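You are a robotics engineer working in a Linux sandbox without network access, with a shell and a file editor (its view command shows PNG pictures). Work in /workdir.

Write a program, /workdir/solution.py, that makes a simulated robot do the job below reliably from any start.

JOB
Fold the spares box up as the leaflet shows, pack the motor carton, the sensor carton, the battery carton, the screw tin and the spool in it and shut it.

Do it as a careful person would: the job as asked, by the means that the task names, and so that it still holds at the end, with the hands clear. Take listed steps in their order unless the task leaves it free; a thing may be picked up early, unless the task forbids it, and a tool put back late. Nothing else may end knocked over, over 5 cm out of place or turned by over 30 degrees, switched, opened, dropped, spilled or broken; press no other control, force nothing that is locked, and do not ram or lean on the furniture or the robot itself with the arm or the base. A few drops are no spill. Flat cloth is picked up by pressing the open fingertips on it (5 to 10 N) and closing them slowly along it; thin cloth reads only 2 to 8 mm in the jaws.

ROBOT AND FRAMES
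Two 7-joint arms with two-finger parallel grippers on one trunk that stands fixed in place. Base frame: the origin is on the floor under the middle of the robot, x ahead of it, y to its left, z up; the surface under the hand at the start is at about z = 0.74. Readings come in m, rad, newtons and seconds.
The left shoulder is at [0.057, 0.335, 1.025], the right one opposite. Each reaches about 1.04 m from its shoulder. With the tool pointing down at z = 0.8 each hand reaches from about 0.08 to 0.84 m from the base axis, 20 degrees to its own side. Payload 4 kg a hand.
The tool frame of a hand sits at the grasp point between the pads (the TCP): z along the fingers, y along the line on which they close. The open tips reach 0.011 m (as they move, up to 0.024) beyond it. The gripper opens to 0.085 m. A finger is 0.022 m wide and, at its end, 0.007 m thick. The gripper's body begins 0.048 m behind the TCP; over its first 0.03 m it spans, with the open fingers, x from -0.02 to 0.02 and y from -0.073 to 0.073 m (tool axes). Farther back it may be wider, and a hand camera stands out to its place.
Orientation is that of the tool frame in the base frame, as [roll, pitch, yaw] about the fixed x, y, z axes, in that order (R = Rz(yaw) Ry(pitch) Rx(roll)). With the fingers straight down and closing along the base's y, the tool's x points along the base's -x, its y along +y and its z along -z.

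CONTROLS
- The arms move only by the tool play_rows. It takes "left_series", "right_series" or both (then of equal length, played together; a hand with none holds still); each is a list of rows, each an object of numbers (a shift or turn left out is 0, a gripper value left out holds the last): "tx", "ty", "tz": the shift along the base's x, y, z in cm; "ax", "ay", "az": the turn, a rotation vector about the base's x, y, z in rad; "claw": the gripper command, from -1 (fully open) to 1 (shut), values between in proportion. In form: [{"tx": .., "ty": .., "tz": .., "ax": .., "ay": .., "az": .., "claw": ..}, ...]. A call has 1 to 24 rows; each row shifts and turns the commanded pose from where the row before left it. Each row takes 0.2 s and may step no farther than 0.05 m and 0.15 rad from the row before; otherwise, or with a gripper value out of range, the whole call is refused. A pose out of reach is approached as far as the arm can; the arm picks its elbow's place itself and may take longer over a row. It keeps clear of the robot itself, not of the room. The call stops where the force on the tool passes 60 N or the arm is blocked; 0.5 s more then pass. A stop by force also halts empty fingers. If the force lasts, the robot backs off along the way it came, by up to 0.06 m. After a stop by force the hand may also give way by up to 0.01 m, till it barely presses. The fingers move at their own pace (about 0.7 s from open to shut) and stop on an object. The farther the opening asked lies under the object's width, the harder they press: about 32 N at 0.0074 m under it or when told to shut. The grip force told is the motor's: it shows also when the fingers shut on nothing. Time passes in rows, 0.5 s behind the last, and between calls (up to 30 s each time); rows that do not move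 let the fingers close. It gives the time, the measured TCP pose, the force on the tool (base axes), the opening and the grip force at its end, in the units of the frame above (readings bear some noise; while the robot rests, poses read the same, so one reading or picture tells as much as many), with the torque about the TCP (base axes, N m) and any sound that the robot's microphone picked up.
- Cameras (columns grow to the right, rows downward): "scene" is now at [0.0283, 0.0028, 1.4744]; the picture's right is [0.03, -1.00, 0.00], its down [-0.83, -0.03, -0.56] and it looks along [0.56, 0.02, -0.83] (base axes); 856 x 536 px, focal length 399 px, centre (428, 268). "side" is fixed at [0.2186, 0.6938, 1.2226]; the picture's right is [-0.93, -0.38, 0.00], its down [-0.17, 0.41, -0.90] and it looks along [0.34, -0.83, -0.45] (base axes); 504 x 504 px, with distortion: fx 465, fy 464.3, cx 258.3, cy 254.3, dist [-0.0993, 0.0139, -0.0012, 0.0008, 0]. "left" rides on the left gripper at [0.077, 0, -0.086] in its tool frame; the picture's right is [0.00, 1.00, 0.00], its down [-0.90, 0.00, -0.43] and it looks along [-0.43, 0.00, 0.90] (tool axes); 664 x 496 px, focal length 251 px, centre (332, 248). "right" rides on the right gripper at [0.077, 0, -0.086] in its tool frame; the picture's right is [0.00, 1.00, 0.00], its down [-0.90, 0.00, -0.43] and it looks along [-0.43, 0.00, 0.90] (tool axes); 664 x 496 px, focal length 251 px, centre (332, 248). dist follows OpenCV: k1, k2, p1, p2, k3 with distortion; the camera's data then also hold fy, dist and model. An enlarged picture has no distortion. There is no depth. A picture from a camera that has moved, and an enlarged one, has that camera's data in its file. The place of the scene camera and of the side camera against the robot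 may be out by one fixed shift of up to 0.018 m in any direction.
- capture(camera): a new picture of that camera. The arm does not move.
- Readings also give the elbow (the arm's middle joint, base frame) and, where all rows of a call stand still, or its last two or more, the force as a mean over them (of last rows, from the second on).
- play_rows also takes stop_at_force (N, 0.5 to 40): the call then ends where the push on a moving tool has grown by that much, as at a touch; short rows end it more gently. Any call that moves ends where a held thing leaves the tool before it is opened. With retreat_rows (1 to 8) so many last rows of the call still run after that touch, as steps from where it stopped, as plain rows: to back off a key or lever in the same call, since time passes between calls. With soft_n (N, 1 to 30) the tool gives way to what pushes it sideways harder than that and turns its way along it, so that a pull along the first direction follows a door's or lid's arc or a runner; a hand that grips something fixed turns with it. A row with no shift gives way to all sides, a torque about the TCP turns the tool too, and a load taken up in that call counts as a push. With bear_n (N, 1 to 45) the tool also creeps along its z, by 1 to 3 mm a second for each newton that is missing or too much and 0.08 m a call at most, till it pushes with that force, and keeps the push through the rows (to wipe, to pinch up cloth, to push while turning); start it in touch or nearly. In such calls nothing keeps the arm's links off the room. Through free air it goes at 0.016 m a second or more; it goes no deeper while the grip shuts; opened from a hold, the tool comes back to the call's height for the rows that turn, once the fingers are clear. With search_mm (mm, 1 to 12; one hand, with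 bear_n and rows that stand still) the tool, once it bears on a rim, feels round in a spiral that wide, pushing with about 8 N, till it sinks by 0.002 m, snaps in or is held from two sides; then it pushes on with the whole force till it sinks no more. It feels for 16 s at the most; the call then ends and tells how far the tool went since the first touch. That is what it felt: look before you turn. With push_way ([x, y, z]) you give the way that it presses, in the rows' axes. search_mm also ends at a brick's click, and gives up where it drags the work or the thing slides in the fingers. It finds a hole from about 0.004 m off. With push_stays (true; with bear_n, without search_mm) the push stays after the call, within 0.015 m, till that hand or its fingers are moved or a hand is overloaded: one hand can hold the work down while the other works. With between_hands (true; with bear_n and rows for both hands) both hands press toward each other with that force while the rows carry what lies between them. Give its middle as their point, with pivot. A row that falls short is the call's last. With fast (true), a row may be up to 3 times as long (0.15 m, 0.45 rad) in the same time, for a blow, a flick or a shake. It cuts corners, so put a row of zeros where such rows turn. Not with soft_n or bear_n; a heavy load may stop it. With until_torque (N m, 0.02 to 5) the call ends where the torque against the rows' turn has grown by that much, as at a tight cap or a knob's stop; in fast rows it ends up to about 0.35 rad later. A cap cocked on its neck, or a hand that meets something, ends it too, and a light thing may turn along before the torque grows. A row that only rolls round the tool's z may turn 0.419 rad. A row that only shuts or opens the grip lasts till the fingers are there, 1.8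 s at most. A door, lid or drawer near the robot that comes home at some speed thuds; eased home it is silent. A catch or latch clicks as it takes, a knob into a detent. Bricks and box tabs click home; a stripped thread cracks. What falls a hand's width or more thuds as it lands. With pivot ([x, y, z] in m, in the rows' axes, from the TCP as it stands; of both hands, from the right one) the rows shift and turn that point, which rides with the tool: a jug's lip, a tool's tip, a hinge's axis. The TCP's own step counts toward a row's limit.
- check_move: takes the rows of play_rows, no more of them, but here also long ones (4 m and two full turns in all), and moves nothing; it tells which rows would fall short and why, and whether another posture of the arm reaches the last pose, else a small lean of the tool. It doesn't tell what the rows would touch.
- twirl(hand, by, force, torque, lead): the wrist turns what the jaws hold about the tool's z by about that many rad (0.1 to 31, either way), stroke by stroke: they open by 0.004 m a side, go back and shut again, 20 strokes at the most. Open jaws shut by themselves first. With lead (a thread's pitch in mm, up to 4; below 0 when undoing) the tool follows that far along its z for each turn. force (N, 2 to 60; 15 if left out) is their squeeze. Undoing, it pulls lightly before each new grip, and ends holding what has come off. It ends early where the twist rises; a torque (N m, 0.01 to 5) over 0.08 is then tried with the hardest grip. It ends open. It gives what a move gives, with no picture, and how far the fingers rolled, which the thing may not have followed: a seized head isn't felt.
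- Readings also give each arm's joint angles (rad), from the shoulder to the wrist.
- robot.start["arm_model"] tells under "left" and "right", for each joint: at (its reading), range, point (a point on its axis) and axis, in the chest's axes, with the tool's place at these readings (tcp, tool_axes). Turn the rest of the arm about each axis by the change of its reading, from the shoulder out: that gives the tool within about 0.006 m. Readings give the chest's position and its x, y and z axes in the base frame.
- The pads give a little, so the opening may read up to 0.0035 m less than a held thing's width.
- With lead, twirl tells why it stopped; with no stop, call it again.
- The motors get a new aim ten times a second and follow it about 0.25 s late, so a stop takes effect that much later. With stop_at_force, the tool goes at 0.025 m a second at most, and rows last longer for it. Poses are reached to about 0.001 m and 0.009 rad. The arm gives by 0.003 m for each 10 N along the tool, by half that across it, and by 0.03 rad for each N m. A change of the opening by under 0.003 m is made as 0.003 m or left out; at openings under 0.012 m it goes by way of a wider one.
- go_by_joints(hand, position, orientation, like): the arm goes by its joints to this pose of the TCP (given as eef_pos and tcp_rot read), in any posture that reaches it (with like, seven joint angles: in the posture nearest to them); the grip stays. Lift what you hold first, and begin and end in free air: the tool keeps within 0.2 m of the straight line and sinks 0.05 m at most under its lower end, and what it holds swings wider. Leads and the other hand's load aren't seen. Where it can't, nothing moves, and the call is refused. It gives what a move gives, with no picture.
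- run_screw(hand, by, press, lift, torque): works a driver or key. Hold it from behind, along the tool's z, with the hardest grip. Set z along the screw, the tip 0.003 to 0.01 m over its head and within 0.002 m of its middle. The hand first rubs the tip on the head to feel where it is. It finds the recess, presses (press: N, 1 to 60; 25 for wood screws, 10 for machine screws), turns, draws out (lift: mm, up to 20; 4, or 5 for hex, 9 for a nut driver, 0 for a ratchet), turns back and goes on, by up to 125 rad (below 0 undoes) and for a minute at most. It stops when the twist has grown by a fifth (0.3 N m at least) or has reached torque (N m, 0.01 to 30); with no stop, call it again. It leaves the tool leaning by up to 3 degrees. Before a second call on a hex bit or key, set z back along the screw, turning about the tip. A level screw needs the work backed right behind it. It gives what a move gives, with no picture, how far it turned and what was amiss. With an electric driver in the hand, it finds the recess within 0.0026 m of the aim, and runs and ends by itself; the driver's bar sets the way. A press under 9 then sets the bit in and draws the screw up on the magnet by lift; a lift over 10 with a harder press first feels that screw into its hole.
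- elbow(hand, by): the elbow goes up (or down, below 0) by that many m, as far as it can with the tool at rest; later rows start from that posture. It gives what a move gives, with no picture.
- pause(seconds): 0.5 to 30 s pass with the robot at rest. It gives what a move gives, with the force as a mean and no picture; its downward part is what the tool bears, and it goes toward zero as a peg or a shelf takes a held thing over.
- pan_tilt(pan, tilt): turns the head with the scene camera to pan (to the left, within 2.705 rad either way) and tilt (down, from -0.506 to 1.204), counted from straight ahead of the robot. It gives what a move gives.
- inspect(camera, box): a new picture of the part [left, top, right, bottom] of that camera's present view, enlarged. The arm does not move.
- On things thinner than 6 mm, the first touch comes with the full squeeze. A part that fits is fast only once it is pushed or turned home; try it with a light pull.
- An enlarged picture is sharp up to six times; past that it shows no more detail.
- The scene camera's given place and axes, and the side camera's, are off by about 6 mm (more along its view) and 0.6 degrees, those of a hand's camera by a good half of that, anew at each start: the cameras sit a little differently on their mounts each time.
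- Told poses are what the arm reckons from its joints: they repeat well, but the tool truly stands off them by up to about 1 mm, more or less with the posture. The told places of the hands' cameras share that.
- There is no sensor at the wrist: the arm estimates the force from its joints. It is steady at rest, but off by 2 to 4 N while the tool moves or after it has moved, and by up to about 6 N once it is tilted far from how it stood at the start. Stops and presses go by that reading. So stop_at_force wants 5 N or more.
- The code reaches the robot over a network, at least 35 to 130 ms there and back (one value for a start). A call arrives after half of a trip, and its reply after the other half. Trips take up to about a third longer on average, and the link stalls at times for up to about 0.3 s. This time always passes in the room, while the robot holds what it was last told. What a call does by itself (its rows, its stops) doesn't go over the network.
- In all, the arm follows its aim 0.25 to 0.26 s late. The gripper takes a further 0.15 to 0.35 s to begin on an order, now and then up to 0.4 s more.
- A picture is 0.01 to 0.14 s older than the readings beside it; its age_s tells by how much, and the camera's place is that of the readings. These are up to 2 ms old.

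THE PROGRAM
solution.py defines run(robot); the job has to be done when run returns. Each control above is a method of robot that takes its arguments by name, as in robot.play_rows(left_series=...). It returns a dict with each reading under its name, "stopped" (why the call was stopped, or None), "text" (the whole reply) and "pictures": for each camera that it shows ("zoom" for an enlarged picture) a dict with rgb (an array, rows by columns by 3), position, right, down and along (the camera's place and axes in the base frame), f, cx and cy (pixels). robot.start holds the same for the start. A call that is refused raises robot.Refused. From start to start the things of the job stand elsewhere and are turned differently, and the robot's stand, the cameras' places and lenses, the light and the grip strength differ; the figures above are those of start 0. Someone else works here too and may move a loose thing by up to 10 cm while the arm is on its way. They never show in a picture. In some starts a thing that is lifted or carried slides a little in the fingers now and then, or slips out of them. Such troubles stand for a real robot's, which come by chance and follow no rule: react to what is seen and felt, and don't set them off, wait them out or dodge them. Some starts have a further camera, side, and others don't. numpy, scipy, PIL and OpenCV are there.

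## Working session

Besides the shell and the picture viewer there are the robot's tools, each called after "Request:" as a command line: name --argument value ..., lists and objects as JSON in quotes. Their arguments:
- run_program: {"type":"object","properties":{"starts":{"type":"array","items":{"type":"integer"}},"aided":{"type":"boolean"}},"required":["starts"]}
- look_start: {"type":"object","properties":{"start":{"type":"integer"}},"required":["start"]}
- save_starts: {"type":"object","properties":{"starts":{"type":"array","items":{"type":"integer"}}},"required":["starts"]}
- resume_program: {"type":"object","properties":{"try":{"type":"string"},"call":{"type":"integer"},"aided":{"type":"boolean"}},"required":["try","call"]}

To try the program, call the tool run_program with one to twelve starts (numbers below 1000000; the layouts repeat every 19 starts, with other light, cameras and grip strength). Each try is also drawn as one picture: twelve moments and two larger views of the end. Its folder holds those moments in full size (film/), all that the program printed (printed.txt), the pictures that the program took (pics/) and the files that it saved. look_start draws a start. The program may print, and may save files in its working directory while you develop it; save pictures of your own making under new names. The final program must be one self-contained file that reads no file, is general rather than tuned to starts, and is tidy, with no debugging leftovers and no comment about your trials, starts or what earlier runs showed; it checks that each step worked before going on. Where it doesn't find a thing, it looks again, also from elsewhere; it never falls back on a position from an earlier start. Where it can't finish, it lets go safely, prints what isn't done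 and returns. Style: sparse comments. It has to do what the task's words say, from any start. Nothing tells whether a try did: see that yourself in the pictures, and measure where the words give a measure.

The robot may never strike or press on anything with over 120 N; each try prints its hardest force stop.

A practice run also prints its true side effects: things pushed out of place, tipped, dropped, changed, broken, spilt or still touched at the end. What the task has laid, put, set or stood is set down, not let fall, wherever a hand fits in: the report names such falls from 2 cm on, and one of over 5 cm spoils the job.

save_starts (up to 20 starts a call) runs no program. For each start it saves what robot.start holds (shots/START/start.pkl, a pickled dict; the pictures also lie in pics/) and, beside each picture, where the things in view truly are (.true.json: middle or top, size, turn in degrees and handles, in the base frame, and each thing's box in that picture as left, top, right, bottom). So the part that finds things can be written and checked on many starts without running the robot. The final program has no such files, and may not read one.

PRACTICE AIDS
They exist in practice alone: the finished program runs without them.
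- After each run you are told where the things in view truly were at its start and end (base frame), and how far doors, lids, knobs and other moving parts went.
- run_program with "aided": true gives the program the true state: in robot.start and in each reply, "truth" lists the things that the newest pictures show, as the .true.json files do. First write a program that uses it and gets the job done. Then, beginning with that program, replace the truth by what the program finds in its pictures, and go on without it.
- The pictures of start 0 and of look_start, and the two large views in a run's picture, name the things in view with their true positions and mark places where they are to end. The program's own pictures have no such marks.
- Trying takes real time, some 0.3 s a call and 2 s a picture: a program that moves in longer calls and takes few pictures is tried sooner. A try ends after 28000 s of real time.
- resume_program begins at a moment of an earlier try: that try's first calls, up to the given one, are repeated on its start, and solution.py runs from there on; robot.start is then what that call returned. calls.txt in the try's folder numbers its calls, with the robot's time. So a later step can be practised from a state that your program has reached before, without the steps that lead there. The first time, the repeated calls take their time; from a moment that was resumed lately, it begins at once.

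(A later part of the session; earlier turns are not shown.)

```bash
cd /workdir && cat src/a_model.py src/b_track.py
```

```text
"""Fold the spares box, pack the five spares in it and shut it.

Lengths are in mm and angles in degrees. The world frame is the base frame, moved up to the table top.
The box frame lies in the middle of the box's floor: x toward the robot, y toward the lid.
Hand F works on the front wall's side of the box, hand L on the lid's side.
"""
import re
from collections import Counter, namedtuple

import cv2
import numpy as np
from scipy.spatial import cKDTree
from scipy.spatial.transform import Rotation

X, Y, Z = np.eye(3)
TABLE = 740 * Z
SIGNS = {'+': 1, '-': -1}


class Failed(Exception):
    pass


class Lost(Failed):
    pass


def sin(a):
    return np.sin(np.radians(a))


def cos(a):
    return np.cos(np.radians(a))


def norm(v):
    return np.linalg.norm(v, axis=-1)


def unit(v):
    v = np.asarray(v, float)
    return v / (norm(v)[..., None] + 1e-12)


def turn(v):
    return Rotation.from_rotvec(np.asarray(v, float), degrees=True).as_matrix()


def wrap(a, period=360):
    return (a + period / 2) % period - period / 2


def grid(xs, ys, zs):
    return np.stack(np.meshgrid(xs, ys, zs, indexing='ij'), -1).astype(float)


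# ---------------------------------------------------------------- the blank

CARD = 1.5
SIDE, END, WALL = 91.5, 76.7, 48.0
EAR, TOP, INNER = 73.2, 6.6, 45.0
LID, LID_SIDE, FLAP, WING = 143.0, 87.1, 39.3, 40.0
LID_END = END + WALL + LID


class Panel:
    """A convex panel in the flat blank. A corner (x, y, 1) begins a cut edge, (x, y, 0) a crease."""

    def __init__(self, name, parent, hinge, outward, corners):
        self.name, self.parent = name, parent
        self.hinge, self.outward = np.array([*hinge, CARD]), outward
        self.axis = np.cross(outward, Z)
        corners = np.array(corners, float)
        self.outline = corners[:, :2]
        ends = np.roll(self.outline, -1, 0)
        normals = unit((ends - self.outline) @ [[0, -1], [1, 0]])
        self.normals = normals * np.sign(((self.outline - self.outline.mean(0)) * normals).sum(1))[:, None]
        self.limits = (self.outline * self.normals).sum(1)
        rim = []
        for a, b, n, cut in zip(self.outline, ends, self.normals, corners[:, 2]):
            count = int(norm(b - a) / 5)
            rim += [[*(a + (b - a) * (i + .5) / count), CARD, *n, 0, cut] for i in range(count)]
        self.rim = np.array(rim)
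        inside = grid(np.arange(-140, 140, 10), np.arange(-180, 310, 10), CARD).reshape(-1, 3)
        self.points = np.r_[self.rim[:, :3], inside[self.outside(inside) < 0]]

    def outside(self, flat):
        return (flat[..., :2] @ self.normals.T - self.limits).max(-1)


def make_panels():
    def band(name, parent, y0, y1, x0, x1, sides=1, last=0):
        corners = [(x0, y0, sides), (x1, y1, last), (-x1, y1, sides), (-x0, y0, 0)]
        return Panel(name, parent, (0, y0), np.sign(y1) * Y, corners)

    top = -END - WALL
    panels = [band('floor', None, -END, END, SIDE, SIDE, sides=0),
              band('front', 'floor', -END, top, 92.3, 92.3),
              band('top', 'front', top, top - TOP, 88.4, 88.4),
              band('inner', 'top', top - TOP, top - TOP - INNER, 88.4, 85.9, last=1),
              band('back', 'floor', END, END + WALL, 91.5, 91.5),
              band('lid', 'back', END + WALL, LID_END, LID_SIDE, LID_SIDE, sides=0),
              band('flap', 'lid', LID_END, LID_END + FLAP, 82, 70, last=1)]
    for s, g in SIGNS.items():
        def sided(name, parent, hinge, outward, corners):
            panels.append(Panel(name + s, parent, (g * hinge[0], hinge[1]), outward,
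                                [(g * x, y, cut) for x, y, cut in corners]))
        sided('side', 'floor', (SIDE, 0), g * X,
              [(SIDE, -EAR, 0), (SIDE + WALL, -EAR, 1), (SIDE + WALL, EAR, 0), (SIDE, EAR, 0)])
        for name, v, end in (('front ear', -1, 132.2), ('back ear', 1, 128.8)):
            sided(name, 'side' + s, (0, v * EAR), v * Y,
                  [(94.3, v * EAR, 1), (94.3, v * end, 1), (127, v * end, 1), (137.5, v * (end - 20), 1),
                   (137.5, v * EAR, 0)])
        sided('wing', 'lid', (LID_SIDE, 0), g * X,
              [(LID_SIDE, 131, 1), (95, 132.5, 1), (102, 137, 1), (110, 145.5, 1), (118.5, 159, 1), (127, 174, 1),
               (127, 245.5, 1), (LID_SIDE, 260.5, 0)])
        sided('tab', 'inner', (0, 0), -Y, [(32.5, -175, 0), (33.5, -179.2, 1), (66.5, -179.2, 0), (67.5, -175, 0)])
    return {p.name: p for p in panels}


PANELS = make_panels()
CREASES = [n for n in PANELS if n != 'floor' and not n.startswith('tab')]
CAMERAS = ('scene', 'left', 'right')
POSE = ('x', 'y', 'yaw')


def box_frame(state):
    axes = turn(Z * state['yaw'])
    if axes[0, 0] > 0:
        axes = axes * [-1, 1, 1]
    return axes, np.array([state['x'], state['y'], 0.])


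def panel_frames(state):
    frames = {}
    for name, p in PANELS.items():
        if p.parent is None:
            frames[name] = box_frame(state)
        else:
            axes, origin = frames[p.parent]
            fold = turn(p.axis * state.get(name, 0))
            frames[name] = axes @ fold, origin + axes @ (p.hinge - fold @ p.hinge)
    return frames


def in_box(state, points):
    axes, origin = box_frame(state)
    return (points - origin) @ axes


def blank_distance(state, points):
    flat = in_box(state, points)
    return np.min([p.outside(flat) for p in PANELS.values()], 0)


def card_points(state):
    return np.concatenate([origin + PANELS[n].points @ axes.T for n, (axes, origin) in panel_frames(state).items()])


# ---------------------------------------------------------------- seeing the box

class View:
    """A picture. 'links' are capsules around the arms, which hide what lies behind them."""

    def __init__(self, camera, picture, links=()):
        self.camera, self.links, self.mounts = camera, links, [camera]
        self.rgb = np.asarray(picture['rgb'], np.float32)
        self.told_place = np.array(picture['position']) * 1000 - TABLE
        self.told_axes = np.array([picture['right'], picture['down'], picture['along']]).T
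        self.f, self.centre = picture['f'], np.array([picture['cx'], picture['cy']]) - .5
        self.size = np.array(self.rgb.shape[1::-1])
        soft = cv2.GaussianBlur(self.rgb, (0, 0), .7)
        self.level = np.minimum(soft[..., 1], soft[..., 2])
        self.teal = self.level - soft[..., 0] - np.maximum(0, abs(soft[..., 1] - soft[..., 2]) - .2 * self.level)
        self.mount({})

    def mount(self, state):
        error = np.array([sum(state.get((m, i), 0.) for m in self.mounts) for i in range(6)])
        self.place = self.told_place + self.told_axes @ error[:3]
        self.axes = self.told_axes @ turn(error[3:])
        return self

    def project(self, points):
        q = (np.asarray(points, float) - self.place) @ self.axes
        return self.centre + self.f * q[..., :2] / np.maximum(q[..., 2:], 1)

    def rays(self, pixels):
        q = (np.asarray(pixels, float) - self.centre) / self.f
        return unit(np.concatenate([q, np.ones_like(q[..., :1])], -1) @ self.axes.T)

    def ground(self, pixels, height=0):
        rays = self.rays(pixels)
        return self.place + rays * ((height - self.place[2]) / rays[..., 2:])

    def read(self, image, pixels):
        return cv2.remap(image, np.asarray(pixels, np.float32), None, cv2.INTER_LINEAR)

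    def shows(self, points):
        shape, points = np.shape(points)[:-1], np.reshape(points, (-1, 3))
        pixels = self.project(points)
        seen = ((pixels > 3) & (pixels < self.size - 4)).all(-1)
        rays, depth = unit(points - self.place), norm(points - self.place)
        for a, b, radius in self.links:
            for ball in np.linspace(a, b, int(norm(b - a) / radius * 1.5) + 2) - self.place:
                along = np.clip(rays @ ball, 0, depth)
                seen &= ball @ ball - 2 * along * (rays @ ball) + along ** 2 > radius ** 2
        return seen.reshape(shape)


class Edges:
    """The borders of teal faces that a view should show, if the box is in the given state."""

    def __init__(self, view, state, names=PANELS):
        self.view = view.mount(state)
        frames = panel_frames(state)
        face = {n: CARD * np.sign((view.place - o) @ a[:, 2] - CARD) for n, (a, o) in frames.items()}
        self.names = list(names)
        self.owner = np.concatenate([[i] * len(PANELS[n].rim) for i, n in enumerate(self.names)])
        rim = np.concatenate([PANELS[n].rim for n in self.names])
        lift = np.array([face[n] for n in self.names])[self.owner, None] * Z
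        self.flat = rim[:, :3] + lift
        points = self.place(frames, self.flat)
        self.pixels = view.project(points)
        along = view.project(self.place(frames, self.flat + np.cross(Z, rim[:, 3:6]))) - self.pixels
        across = unit(along @ [[0, -1], [1, 0]])
        inward = view.project(self.place(frames, self.flat - 10 * rim[:, 3:6])) - self.pixels
        breadth = (inward * across).sum(1)
        self.normals = -across * np.sign(breadth)[:, None]
        cut = ((view.project(self.place(frames, self.flat - 2 * lift)) - self.pixels) * self.normals).sum(1)

        def first_face(pixels):
            rays, nearest = view.rays(pixels), np.full(len(pixels), np.inf)
            for n, (axes, origin) in frames.items():
                eye, way = (view.place - origin) @ axes, rays @ axes
                t = (CARD + face[n] - eye[2]) / (way[:, 2] + 1e-12)
                hit = (t > 0) & (PANELS[n].outside(eye + t[:, None] * way) < .4)
                nearest = np.where(hit, np.minimum(nearest, t), nearest)
            return nearest

        depth = norm(points - view.place)
        visible = (first_face(self.pixels) > depth - 1.5) & (abs(breadth) > 1.5) & view.shows(points)
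        bare = np.isinf(first_face(self.pixels + 1.2 * self.normals))
        bare &= np.isinf(first_face(self.pixels + 3 * self.normals))
        keep = visible & (bare | ((rim[:, 6] > 0) & (cut > 1.2)))
        self.weight = np.where(rim[keep, 6] > 0, 1, .4)
        self.owner, self.flat = self.owner[keep], self.flat[keep]
        self.pixels, self.normals = self.pixels[keep], self.normals[keep]

    def place(self, frames, flat):
        axes, origins = (np.array([frames[n][i] for n in self.names])[self.owner] for i in (0, 1))
        return np.einsum('nij,nj->ni', axes, flat) + origins

    def search(self, span):
        """How far out, in pixels, the teal really ends at each border point, and whether it does."""
        if not len(self.pixels):
            return np.zeros(0), np.zeros(0, bool)
        steps = np.arange(-span - 2, span + 2.1, .5)
        line = self.pixels[:, None] + steps[:, None] * self.normals[:, None]
        sideways = (self.normals @ [[0, -1], [1, 0]])[:, None]
        teal = np.mean([self.view.read(self.view.teal, line + k * sideways) for k in (-1.2, 0, 1.2)], 0)
        inside, level = teal[:, :-8], self.view.read(self.view.level, line)[:, :-8]
        drop = (inside - teal[:, 8:]) / np.maximum(inside, 12)
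        valid = (inside > .22 * level + 4) & (drop > .35)
        slope = (teal[:, 2:-6] - teal[:, 6:-2]) / np.maximum(inside, teal.max(1, keepdims=True) / 2 + 6)
        steps, rows = steps[4:-4], np.arange(len(teal))
        peak = np.zeros_like(valid)
        peak[:, 1:-1] = (slope[:, 1:-1] >= slope[:, :-2]) & (slope[:, 1:-1] > slope[:, 2:])
        best = np.argmax((valid & peak) * np.minimum(slope, .5) * np.exp(-(steps / span) ** 2), 1)
        found = (valid & peak)[rows, best]
        best = np.clip(best, 1, len(steps) - 2)
        a, b, c = (slope[rows, best + k] for k in (-1, 0, 1))
        return steps[best] + .25 * np.clip((a - c) / np.minimum(a - 2 * b + c, -1e-6), -1, 1), found

    def support(self, span=3):
        offset, found = self.search(span)
        return self.weight * found * np.exp(-(offset / span * 1.3) ** 2)


def fit(views, state, spread, spans=(9, 6, 4, 3, 2), names=PANELS):
    """Moves the entries of the state that are named in 'spread' till the box's borders match the views."""
    keys, sigma = list(spread), np.array(list(spread.values()), float)
    value = np.array([state.get(k, 0.) for k in keys])
    start = value * [isinstance(k, str) for k in keys]

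    def full(v):
        return {**state, **dict(zip(keys, v))}

    for span in spans:
        edges = [Edges(view, full(value), names) for view in views]
        offset, found = (np.concatenate(part) for part in zip(*(e.search(span) for e in edges)))
        weight = found * np.concatenate([e.weight for e in edges])

        def error(v):
            s = full(v)
            frames = panel_frames(s)
            return np.concatenate([((e.view.mount(s).project(e.place(frames, e.flat)) - e.pixels) * e.normals).sum(1)
                                   for e in edges]) - offset

        base = error(value)
        slopes = np.array([(error(value + .01 * step) - base) * 100 for step in np.eye(len(keys))]).T
        change = np.zeros(len(keys))
        for scale in np.geomspace(span, span / 5, 6):
            w = .3 * weight / (1 + ((base + slopes @ change) / scale) ** 2) ** 2
            change = np.linalg.solve((slopes.T * w) @ slopes + np.diag(sigma ** -2),
                                     (start - value) / sigma ** 2 - slopes.T @ (w * base))
        value = value + change
    return full(value)


def agreement(views, state, names=PANELS):
    support = np.concatenate([Edges(view, state, names).support() for view in views])
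    return support.sum() / (len(support) + 5)


def with_children(names):
    names = list(names)
    for n, p in PANELS.items():
        if p.parent in names and n not in names:
            names.append(n)
    return names


def scan(views, state, options):
    """The likeliest of several changes to the state."""
    names = PANELS if set(options[0]) & set(POSE) else with_children(options[0])

    def score(option):
        edges = [Edges(view, {**state, **option}, names) for view in views]
        return sum((e.support(4) - .3 * e.weight).sum() for e in edges)

    return {**state, **max(options, key=score)}


GRID_STEP = 2.5
GRID = grid(np.arange(120, 950, GRID_STEP), np.arange(-620, 620, GRID_STEP), 0)[:, :, 0]


def silhouette(view, shapes):
    """The cells of GRID that convex shapes cover or hide in the view."""
    mask = np.zeros(GRID.shape[:2], np.uint8)
    for corners in shapes:
        cells = (view.ground(view.project(corners)) - GRID[0, 0])[:, 1::-1] / GRID_STEP
        cv2.fillConvexPoly(mask, cv2.convexHull(np.rint(cells).astype(np.int32)), 1)
    return mask > 0


def box_shapes(state):
    return [origin + PANELS[n].outline @ axes[:, :2].T for n, (axes, origin) in panel_frames(state).items()]


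def find_box(view, state, yaws):
    pixels = view.project(GRID)
    teal = view.read(view.teal, pixels) > .22 * view.read(view.level, pixels) + 4
    contours = cv2.findContours(teal.astype(np.uint8), cv2.RETR_EXTERNAL, cv2.CHAIN_APPROX_SIMPLE)[0]
    outline = max(contours, key=cv2.contourArea, default=None)
    if outline is None or cv2.contourArea(outline) * GRID_STEP ** 2 < 20000:
        raise Failed('the box is not in view')
    teal = cv2.drawContours(np.zeros(teal.shape, np.uint8), [outline], 0, 1, -1) > 0
    middle, options = GRID[teal].mean(0), []
    for yaw in yaws:
        option = {**state, 'x': middle[0], 'y': middle[1], 'yaw': yaw}
        for _ in range(3):
            model = silhouette(view, box_shapes(option))
            option['x'], option['y'], _ = [option['x'], option['y'], 0] + middle - GRID[model].mean(0)
        options.append(((model ^ teal).sum(), option))
    return min(options, key=lambda o: o[0])[1]


def calibrate(scene, hand_views, state):
    """The flat blank, seen from several sides, tells its own place and how each camera sits on its mount."""
    def mount(name, shift, angle):
        return {(name, i): angle if i > 2 else shift for i in range(6)}

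    pose = dict.fromkeys(POSE, 30)
    state = fit(hand_views, state, pose, (22, 14, 9))
    state = fit([scene], state, mount('scene', 12, .45), (36, 24, 14, 9))
    spread = {**pose, **mount('scene', 12, .45), **mount('left', 3, .25), **mount('right', 3, .25)}
    for number, view in enumerate(hand_views):
        view.mounts = [view.camera, number]
        spread.update(mount(number, .6, .08))
    return fit([scene, *hand_views], state, spread, (12, 9, 6, 4, 3, 2))
```

```bash
cd /workdir && cat src/c_things.py src/d_arms.py
```

```text
# ---------------------------------------------------------------- seeing the spares and the table

def ramp(value, low, high):
    return np.clip((value - low) / (high - low), 0, 1)


def tint(high, low):
    """How much the channels 'high' all exceed the channels 'low', in log units."""
    return lambda logs: np.min([logs[..., a] - logs[..., b] for a, b in zip(high, low)], 0)


class Spare:
    """Each spare has a label on top, inside a rim. 'slot' is its place on the box's floor."""

    def __init__(self, name, size, label, colour, slot):
        self.name, self.colour, self.slot = name, colour, np.array([*slot, 2 * CARD])
        self.length, self.width, self.height = size
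        self.round = self.length == self.width
        self.place, self.yaw, self.packed = None, 0, False
        if self.round:
            self.normals = np.array([[cos(a), sin(a), 0] for a in range(0, 360, 6)])
            self.border = self.normals * label[0] / 2
        else:
            sides = [(g * n, n @ [*label, 0] / 2, t, t @ [*label, 0] / 2 - 2)
                     for n, t in ((X, Y), (Y, X)) for g in (1, -1)]
            self.border = np.concatenate([n * d + np.linspace(-t * e, t * e, 15) for n, d, t, e in sides])
            self.normals = np.repeat([n for n, *_ in sides], 15, 0)

    def features(self, rgb):
        """For a picture at 1 mm a pixel: how much each pixel looks like the label, and like the rim."""
        logs = np.log(rgb + 15)
        light = logs.mean(-1)
        if self.colour is None:
            white = np.median(logs[light >= np.percentile(light, 92)], 0)
            plain = 1 - ramp(np.ptp(logs - white, axis=-1), .15, .4)
            groove = cv2.morphologyEx(light, cv2.MORPH_BLACKHAT, np.ones((7, 7)))
            bright = ramp(light - cv2.dilate(light, np.ones((15, 15))), -.2, -.08)
            by_card = cv2.dilate(ramp(tint((1, 2), (0, 0))(logs), .2, .45), np.ones((7, 7)))
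            return plain * bright * (1 - ramp(groove, .02, .1)), plain * np.maximum(ramp(groove, .03, .12), by_card)
        strength = self.colour(logs)
        if self.round:
            return ramp(strength, .3, .8), ramp(-strength, -.7, -.25) * ramp(-light, -4.9, -4.4)
        strength = strength / np.maximum(cv2.dilate(strength, np.ones((9, 9))), .3)
        return ramp(-strength, -.6, -.25) * ramp(light, 4.2, 4.7), ramp(strength, .2, .55)

    def rings(self, yaw):
        return [(self.border + d * self.normals) @ turn(Z * yaw).T for d in (-1.8, 1.3)]

    def match(self, view, middle, span):
        """The best match of the label within 'span' of 'middle': score, place, yaw."""
        half = int(span) + 40
        steps = np.arange(-half, half + 1)
        points = grid(steps, steps, 0)[:, :, 0] + middle + self.height * Z
        maps = [m.astype(np.float32) for m in self.features(view.read(view.rgb, view.project(points)))]
        options = []
        for yaw in [0] if self.round else range(0, 180, 4):
            total = 1
            for image, ring in zip(maps, self.rings(yaw)):
                kernel = np.zeros((71, 71), np.float32)
                np.add.at(kernel, tuple(np.rint(ring[:, :2] + 35).astype(int).T), 1 / len(ring))
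                total = total * cv2.filter2D(image, -1, kernel)[40:-40, 40:-40]
            options.append((total.max(), *np.add(np.unravel_index(total.argmax(), total.shape), 40), yaw))
        _, i, j, yaw = max(options)
        spots = grid(i + np.arange(-1.5, 1.6, .25), j + np.arange(-1.5, 1.6, .25), 0).reshape(-1, 1, 3)
        yaws = [0] if self.round else yaw + np.arange(-4, 4.1, .5)
        scores = np.array([np.prod([view.read(image, (spots + ring)[..., 1::-1]).mean(1)
                                    for image, ring in zip(maps, self.rings(a))], 0) for a in yaws])
        weights = np.maximum(scores - .95 * scores.max(), 0) + 1e-12
        spot = np.average(spots[:, 0], 0, weights.sum(0))
        return scores.max(), middle + spot - [half, half, 0], np.average(yaws, 0, weights.sum(1))

    def points(self):
        if self.round:
            foot = self.normals[::3] * self.width / 2
        else:
            foot = grid(np.linspace(-.5, .5, 9) * self.length, np.linspace(-.5, .5, 5) * self.width, 0).reshape(-1, 3)
        foot = self.place + foot @ turn(Z * self.yaw).T
        return np.r_[foot, foot + self.height * Z]


def make_spares():
    return [Spare('motor carton', (62, 28, 20), (56.5, 23), tint((0, 1), (2, 2)), (38, -27)),
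            Spare('sensor carton', (52, 30, 18), (47, 25), tint((0, 2), (1, 1)), (-50, 29)),
            Spare('battery carton', (56, 34, 17), (51, 29), tint((1, 2), (0, 1)), (-42, -24)),
            Spare('screw tin', (38, 38, 17), (32.5,), None, (57, 28)),
            Spare('spool', (42, 42, 18), (31.5,), tint((0, 0), (1, 2)), (7, 33))]


def morph(mask, operation, rows, columns):
    return cv2.morphologyEx(mask.astype(np.uint8), operation, np.ones((rows, columns))) > 0


def free_distance(taken):
    return cv2.distanceTransform((~taken).astype(np.uint8), cv2.DIST_L2, 5) * GRID_STEP


class Table:
    """The table's front edge, the joints between its tops, and what stands on it apart from the known shapes."""

    def __init__(self, view, shapes):
        logs = np.log(view.read(view.rgb, view.project(GRID)) + 15)
        light = cv2.GaussianBlur(logs.mean(-1), (0, 0), .8)
        hue = cv2.GaussianBlur(logs - logs.mean(-1, keepdims=True), (0, 0), 1)
        middle = abs(GRID[0, :, 1]) < 350
        self.edge = GRID[2 + np.argmax(np.median((light[4:124] - light[:120])[:, middle], 1)), 0, 0]
        known = morph(silhouette(view, shapes), cv2.MORPH_DILATE, 9, 9)
        self.top = (GRID[..., 0] > self.edge + 10) & view.shows(GRID)
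        bare = middle & (GRID[..., 0] < 800) & self.top & ~known
        marked = (norm(hue - np.median(hue[bare], 0)) > .2) | (light < np.median(light[bare]) - .7)
        marked |= cv2.morphologyEx(light, cv2.MORPH_GRADIENT, np.ones((3, 3))) > .12
        marked &= self.top & ~known
        thin = marked & ~morph(marked, cv2.MORPH_OPEN, 1, 9)
        seam = thin.sum(0) > .5 * (self.top & ~known).sum(0) + 10
        self.seams = GRID[0, seam, 1]
        marked &= ~morph(seam[None], cv2.MORPH_DILATE, 1, 7)
        _, labels, stats, _ = cv2.connectedComponentsWithStats(marked.astype(np.uint8))
        self.taken = morph(marked & (stats[labels, 4] > 40), cv2.MORPH_CLOSE, 15, 15)
        border = GRID[self.taken & ~morph(self.taken, cv2.MORPH_ERODE, 3, 3)][::2]
        self.points = np.concatenate([border + Z * z for z in range(10, 111, 20)])


# ---------------------------------------------------------------- the arms

OPEN = 85.2
WRIST = 309.5
Pose = namedtuple('Pose', 'place axes width')


def reach(width):
    """How far the fingertips stand beyond the TCP."""
    return np.sqrt(57.15 ** 2 - (width / 2 - 4.9) ** 2) - 32.04 - .9 * (1 - width / OPEN)


def lean(way, angle):
    """The direction of the fingers when the hand's body leans that way."""
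    return -Z * cos(angle) - unit(way) * sin(angle)


def tilt(z):
    axis = np.cross(-Z, z)
    return turn(unit(axis) * np.degrees(np.arctan2(norm(axis), -z[2])))


def difference(start, end):
    return end.place - start.place, Rotation.from_matrix(end.axes @ start.axes.T).as_rotvec(degrees=True)


def clearance(poses, obstacles):
    """The least gap between the gripper, taken as a few balls, and a tree of points."""
    gaps = []
    for place, axes, width in poses:
        end = reach(width)
        balls = [(0, 0, -70, 42), (0, 0, -130, 55), (0, 0, -200, 55), (70, 0, -90, 32)]
        for g in (1, -1):
            balls += [(5, g * (width / 2 + 6), end - 7, 7), (-5, g * (width / 2 + 6), end - 7, 7),
                      (0, g * (width / 2 + 6), end - 24, 11), (0, g * (width / 2 + 9), end - 46, 14),
                      (0, g * (width / 4 + 32), -45, 20)]
        balls = np.array(balls)
        gaps.append((obstacles.query(place + balls[:, :3] @ axes.T)[0] - balls[:, 3]).min())
    return min(gaps)


class Hand:
    """A hand's swing tells where its camera stands: 0 toward the robot, 90 inward, 180 away, 270 outward."""

    def __init__(self, arms, name, side):
        self.arms, self.name, self.side = arms, name, side
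        self.shoulder = np.array([60, 335 * side, 285.])
        self.aim = self.measured()

    def reading(self, key):
        return np.array(self.arms.reply[f'{self.name}_{key}'], float)

    def measured(self):
        return Pose(self.reading('eef_pos') * 1000 - TABLE,
                    Rotation.from_euler('xyz', self.reading('tcp_rot')).as_matrix(), self.reading('width') * 1000)

    def settle(self):
        self.aim = self.measured()._replace(width=self.aim.width)

    def tips(self):
        place, axes, width = self.measured()
        return place + axes[:, 2] * reach(width)

    def links(self):
        place, axes, width = self.measured()
        elbow, wrist = self.reading('elbow') * 1000 - TABLE, place - WRIST * axes[:, 2]
        return [(self.shoulder, elbow, 70), (elbow, wrist, 60), (wrist, place - 90 * axes[:, 2], 58),
                (place + axes @ [0, 0, -105], place + axes @ [70, 0, -95], 36),
                *((place + axes @ [0, g * (width / 4 + 30), -55], place + axes @ [0, g * (width / 2 + 5), 12], 19)
                  for g in (1, -1))]

    def pose(self, tips, z, swing, width, finger=None):
        """'tips' lies midway between the fingertips, or at the pad's end of the finger on the given side."""
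        x = tilt(z) @ [-cos(swing), -self.side * sin(swing), 0]
        y = np.cross(z, x)
        place = tips - reach(width) * z
        if finger is not None:
            place = place - y * np.sign(y @ finger) * width / 2
        return Pose(place, np.c_[x, y, z], width)

    def reaches(self, pose):
        return 275 < norm(pose.place - WRIST * pose.axes[:, 2] - self.shoulder) < 715

    def swing_toward(self, way):
        return (np.degrees(np.arctan2(-self.side * way[1], -way[0])) + 35) % 360 - 35

    def swing(self, pose):
        return self.swing_toward(tilt(pose.axes[:, 2]).T @ pose.axes[:, 0])

    def route(self, goal, height):
        ends = []
        for pose in (self.aim, goal):
            tips = pose.place + reach(pose.width) * pose.axes[:, 2]
            ends.append(np.r_[tips[:2], max(tips[2], height), pose.axes[:, 2], self.swing(pose)])
        steps = np.linspace(*ends, int(max(abs(ends[1][6] - ends[0][6]) / 8, norm(ends[1][:3] - ends[0][:3]) / 46)) + 2)
        widths = [self.aim.width] + [goal.width] * (len(steps) - 1)
        return [self.pose(v[:3], unit(v[3:6]), v[6], w) for v, w in zip(steps, widths)] + [goal]

    def course(self, poses, step):
        """One pose for each row."""
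        course = [self.aim]
        for pose in poses:
            shift, twist = difference(course[-1], pose)
            count = int(max(norm(shift) / step, norm(twist) / min(8.4, step / 1.57))) + 1
            course += [Pose(pose.place - shift * k, turn(-twist * k) @ pose.axes, pose.width)
                       for k in np.arange(count)[::-1] / count]
        return course[1:]

    def rows(self, course):
        rows = []
        for pose in course:
            shift, twist = difference(self.aim, pose)
            values = *shift / 10, *np.radians(twist), np.clip(1 - 2 * pose.width / OPEN, -1, 1)
            rows.append(dict(zip(('tx', 'ty', 'tz', 'ax', 'ay', 'az', 'claw'), map(float, values))))
            self.aim = pose
        return rows

    def go(self, poses, step=40, **options):
        return self.arms.move({self: poses}, step, **options)

    def travel(self, goal, height=130):
        self.go(self.route(goal, height), 48)

    def shifted(self, shift):
        return self.aim._replace(place=self.aim.place + shift)

    def set_width(self, width):
        self.go([self.aim._replace(width=width)])

    def touch(self, depth, force=6):
        if not self.go([self.shifted(-(depth + 8) * Z)], stop_at_force=force)['stopped']:
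            raise Failed('nothing was felt under the hand')
        return self.aim.place[2]

    def bear(self, force, shift=0):
        self.go([self.shifted(shift * k) for k in (0, 0, 0, 0, 1, 1, 1)],
                bear_n=force, push_stays=True, push_way=[0, 0, -1])

    def rise(self, height):
        self.settle()
        self.go([self.shifted(height * Z)])
        self.settle()


class Arms:
    def __init__(self, robot):
        self.robot, self.reply, self.clicks, self.load = robot, robot.start, 0, None
        self.hands = Hand(self, 'left', 1), Hand(self, 'right', -1)

    def note(self, reply):
        self.reply = reply
        self.clicks += sum(line.count('click') for line in reply['text'].split('\n') if line.startswith('heard'))
        return reply

    def move(self, ways, step=40, **options):
        courses = {hand: hand.course(poses, step) for hand, poses in ways.items()}
        count = max(map(len, courses.values()))
        for course in courses.values():
            course += course[-1:] * (count - len(course))
        for first in range(0, count, 24):
            reply = self.note(self.robot.play_rows(**options, **{
                hand.name + '_series': hand.rows(course[first:first + 24]) for hand, course in courses.items()}))
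            short = re.search('.*short by.*', reply['text'])
            if short or reply['stopped']:
                break
        if short or reply['stopped'] or 'bear_n' in options:
            for hand in courses:
                hand.settle()
        if short:
            raise Failed(short[0])
        slid = re.search(r'row (\d+).*left the tool', reply['stopped'] or '')
        if slid and self.load is None:
            done = min(first + int(slid[1]), count - 1)
            return self.move({hand: course[done:] for hand, course in courses.items()}, step * 1.01, **options)
        if reply['stopped'] and (slid or 'stop_at_force' not in options):
            raise Failed(reply['stopped'])
        return reply

    def wait(self, seconds):
        self.note(self.robot.pause(seconds=seconds))

    def links(self):
        return [link for hand in self.hands for link in hand.links()]
```

```bash
cd /workdir && cat src/e_cell.py
```

```text
# ---------------------------------------------------------------- looking and handling

EASY_JOINTS = [-.5, .55, -1.05, 1.5, .48, 1.37, 2.55]
SQUEEZE = 3.5
Grasp = namedtuple('Grasp', 'hand z swing width')


class Cell:
    def __init__(self, robot):
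        self.robot, self.arms, self.spares = robot, Arms(robot), make_spares()
        self.state = dict.fromkeys(CREASES, 0.)
        self.table, self.goal, self.tried = None, None, Counter()

    # ---- moving

    def world(self, points):
        axes, origin = box_frame(self.state)
        return origin + np.asarray(points, float) @ axes.T

    def pose(self, hand, tips, z, swing, width, finger=None):
        """Hand.pose in the box frame."""
        axes, _ = box_frame(self.state)
        return hand.pose(self.world(tips), axes @ z, swing + wrap(hand.swing_toward(axes[:, 0])), width,
                         None if finger is None else axes @ finger)

    def obstacles(self, without=None):
        return cKDTree(np.concatenate([self.table.points, card_points(self.state), *(
            s.points() for s in self.spares if s is not without and s.place is not None)]))

    def route(self, hand, goal):
        """The lowest way that passes clear over the box and all else."""
        if self.table:
            obstacles = self.obstacles(self.arms.load)
            for height in range(110, 230, 30):
                route = hand.route(goal, height)
                if clearance(route[:-1], obstacles) > 22:
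                    return route
        return hand.route(goal, 230)

    def travel(self, hand, goal):
        near = norm(goal.place - hand.aim.place) < 20 and norm(difference(hand.aim, goal)[1]) < 5
        hand.go([goal] if near else self.route(hand, goal), 48)

    def lower(self, hand, goal, height=25):
        """Travels to the goal, and feels its way down the last stretch."""
        self.travel(hand, goal._replace(place=goal.place + height * Z))
        if hand.go([goal], stop_at_force=8)['stopped']:
            raise Failed('the fingers met something on their way down')

    def feel(self, hand, goal):
        """Lowers the hand till it touches, as it should about at the goal. Tells how far above it that was."""
        self.travel(hand, goal._replace(place=goal.place + 26 * Z))
        height = hand.touch(28) - goal.place[2]
        if height > 5:
            raise Failed('the fingers met something on their way down')
        return height

    def park(self, *hands, swing=None):
        ways = {}
        for hand in hands or self.arms.hands:
            hand.settle()
            ways[hand] = self.route(hand, hand.pose(np.array([400, 420 * hand.side, 230]), -Z,
                                                    hand.swing(hand.aim) if swing is None else swing, hand.aim.width))
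        self.arms.move(ways, 48)

    def unwind(self):
        """Parks both arms in their usual posture."""
        self.park(swing=0)
        for hand in self.arms.hands:
            if abs(hand.reading('joint angles') - EASY_JOINTS).max() > 1:
                self.arms.note(self.robot.go_by_joints(
                    hand=hand.name, position=hand.reading('eef_pos').tolist(),
                    orientation=hand.reading('tcp_rot').tolist(), like=EASY_JOINTS))
                hand.settle()

    def back_off(self):
        for hand in self.arms.hands:
            hand.settle()
            if hand.aim.width < hand.measured().width - 1:
                hand.set_width(min(OPEN, hand.measured().width + 8))
            if hand.tips()[2] < 200:
                hand.rise(60)
        self.unwind()

    # ---- looking

    def capture(self, camera):
        self.arms.wait(.5)
        picture = self.robot.capture(camera=camera)['pictures'][camera]
        return View(camera, picture, self.arms.links() if camera == 'scene' else ()).mount(self.state)

    def zoom(self, points, margin=0):
        pixels = self.overview.mount(self.state).project(np.reshape(points, (-1, 3)))
        box = np.clip([pixels.min(0) - margin, pixels.max(0) + margin], 0, self.overview.size).astype(int)
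        picture = self.robot.inspect(camera='scene', box=box.ravel().tolist())['pictures']['zoom']
        return View('scene', picture, self.arms.links()).mount(self.state)

    def survey(self):
        self.unwind()
        self.arms.note(self.robot.pan_tilt(pan=0, tilt=1.0))
        self.overview = self.capture('scene')
        self.state = find_box(self.overview, self.state, range(0, 360, 3))
        self.F, self.L = self.arms.hands[::-1] if box_frame(self.state)[0][1, 1] > 0 else self.arms.hands
        scene, views = self.zoom(card_points(self.state), 12), []
        x, y, _ = np.clip(self.world(65 * Y), [410, -80, 0], [500, 80, 0])
        for hand in self.arms.hands:
            for dx, dy, z, swing in ((-90, 100, 170, 0), (0, -40, 150, 90), (60, 120, 190, 180), (0, 220, 160, 270)):
                hand.travel(hand.pose(np.array([x + dx, y + dy * hand.side, z]), -Z, swing, OPEN))
                views.append(self.capture(hand.name))
            self.park(hand, swing=0)
        self.state = calibrate(scene, views, self.state)
        if agreement([scene, *views], self.state) < .5:
            raise Failed('the pictures of the blank do not agree')
        self.find(self.spares)
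        self.table = Table(self.capture('scene'), box_shapes(self.state) + [s.points() for s in self.spares])

    def track(self, unsure=(), held=False):
        """Finds the box anew, and for each unsure crease the best of its listed angles."""
        unsure = dict(unsure)
        sure = [n for n in PANELS if n not in with_children(unsure)]
        extremes = [{**self.state, **{n: angles[i] for n, angles in unsure.items()}} for i in (0, -1)]
        view = self.zoom(np.concatenate([card_points(s) for s in extremes]), 10)
        spread = dict(x=4, y=4, yaw=1) if held else dict(x=10, y=10, yaw=3)
        state = fit([view], self.state, spread, (18, 10, 6, 3), sure)
        if agreement([view], state, sure) < (.2 if held else .35):
            raise Lost('the box is not where it was')
        for name, angles in unsure.items():
            state = scan([view], state, [{name: a} for a in angles])
        self.state = fit([view], state, {**dict(x=2, y=2, yaw=.7), **dict.fromkeys(unsure, 3)}, (4, 3, 2))

    def recover(self):
        self.back_off()
        self.state = find_box(self.capture('scene'), self.state, self.state['yaw'] + np.arange(-45, 46, 3))

    def find(self, spares):
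        """Looks for spares where they were, and then all over the table."""
        known = [s for s in spares if s.place is not None]
        view = self.zoom([s.place + grid([-110, 110], [-110, 110], 0) for s in known]) if known else None
        missing = [s for s in spares if s not in known or not self.spot(s, view, s.place * [1, 1, 0], 105, .5)]
        best = {spare: (.45, None, 0) for spare in missing}
        for x in (680, 400):
            wanted = [s for s in missing if best[s][0] < .55]
            for y in (0, 270, -270) if wanted else ():
                view = self.zoom(grid([x - 180, x + 180], [y - 175, y + 175], 0))
                for spare in wanted:
                    best[spare] = max(best[spare], spare.match(view, np.array([x, y, 0.]), 155), key=lambda m: m[0])
        for spare in missing:
            _, spare.place, spare.yaw = best[spare]
        for spare in missing:
            if spare.place is None:
                raise Failed(f'the {spare.name} is not in view')

    def spot(self, spare, view, middle, span, least):
        score, place, yaw = spare.match(view, middle, span)
        if score > least:
            spare.place, spare.yaw = place, yaw
        return score > least

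    # ---- picking and placing

    def grasp_pose(self, spare, grasp, gap):
        tips = spare.place + Z * (3.5 + 11 * norm(grasp.z[:2]))
        tips = tips + grasp.z * [1, 1, 0] * spare.height / 3
        return grasp.hand.pose(tips, grasp.z, grasp.swing, grasp.width)._replace(width=grasp.width + gap)

    def plan_grasp(self, spare):
        obstacles, options = self.obstacles(spare), []
        for hand in self.arms.hands:
            turns = range(0, 360, 30) if spare.round else (0, 180)
            for swing in (hand.swing_toward(turn(Z * (spare.yaw + a)) @ X) for a in turns):
                for angle in (0, 5, 10, 15):
                    grasp = Grasp(hand, lean((hand.shoulder - spare.place) * [1, 1, 0], angle), swing, spare.width)
                    pose = self.grasp_pose(spare, grasp, 12)
                    poses = [pose._replace(place=pose.place + Z * z) for z in (0, 35, 70)]
                    if -15 < swing < 300 and all(map(hand.reaches, poses)):
                        roll = abs(np.degrees(pose.axes[2, 1]))
                        options.append((min(clearance(poses, obstacles), 12) - .2 * angle - .5 * roll
                                        - abs(swing) / 100 - norm(spare.place - hand.shoulder) / 100, grasp))
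        if not options:
            raise Failed(f'the {spare.name} is out of reach')
        return max(options, key=lambda o: o[0])[1]

    def pick(self, spare):
        self.find([spare])
        for _ in range(3):
            grasp, place, yaw = self.plan_grasp(spare), spare.place, spare.yaw
            hand, pose = grasp.hand, self.grasp_pose(spare, grasp, 12)
            self.travel(hand, pose._replace(place=pose.place + 70 * Z))
            view = self.capture(hand.name)
            if self.spot(spare, view, place, 8, .25):
                break
            if not self.spot(spare, view, place, 110, .45):
                raise Failed(f'the {spare.name} is not under the hand')
            if self.plan_grasp(spare).hand is not hand:
                self.park(hand)
        else:
            raise Failed(f'the {spare.name} does not stay put')
        grasp = grasp._replace(swing=grasp.swing + hand.side * wrap(spare.yaw - yaw, 180))
        pose = self.grasp_pose(spare, grasp, 12)
        hand.go([pose._replace(place=pose.place + Z * z) for z in (70, 26)])
        if hand.go([pose], stop_at_force=8)['stopped']:
            raise Failed(f'the fingers met something beside the {spare.name}')
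        hand.set_width(spare.width - SQUEEZE)
        self.arms.load = spare
        if abs(hand.measured().width - spare.width + 1.5) > 3 or hand.reading('finger_force') < 5:
            raise Failed(f'the {spare.name} is not in the fingers')
        return grasp

    def put(self, spare, grasp, place, swing):
        """Sets the held spare down, level as it was picked, its middle at 'place'."""
        hand, obstacles = grasp.hand, self.obstacles(spare)
        level = np.c_[unit(np.cross(hand.aim.axes[:, 1], -Z)), unit(hand.aim.axes[:, 1] * [1, 1, 0]), -Z]
        pitch = np.degrees(np.arcsin(-grasp.z @ level[:, 0]))
        spare.place = place
        grasp = grasp._replace(swing=swing, z=lean([-cos(swing), -hand.side * sin(swing), 0], pitch))
        goal = self.grasp_pose(spare, grasp, -SQUEEZE)
        self.travel(hand, goal._replace(place=goal.place + 62 * Z))
        score, seen, yaw = spare.match(self.capture(hand.name), place + 62 * Z, 25)
        if hand.reading('finger_force') < 5:
            raise Failed(f'the {spare.name} slipped out')
        if score > .3:
            error = 0 if spare.round else wrap(hand.swing_toward(turn(Z * yaw) @ X) - swing, 180)
            spare.place = 2 * place + 62 * Z - seen
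            goal = self.grasp_pose(spare, grasp._replace(swing=swing - error), -SQUEEZE)
            spare.place = place
        hand.go([goal._replace(place=goal.place + Z * z) for z in (62, 28)])
        hand.touch(36, 5)
        landed = hand.measured().place[2] - goal.place[2]
        hand.go([hand.shifted(.7 * Z)])
        self.arms.load = None
        hand.set_width(spare.width + 6)
        hand.go([hand.shifted(-grasp.z * 25), hand.shifted(Z * 85)])
        if not self.spot(spare, self.capture(hand.name), place, 25, .25):
            raise Failed(f'the {spare.name} is not where it was put')
```

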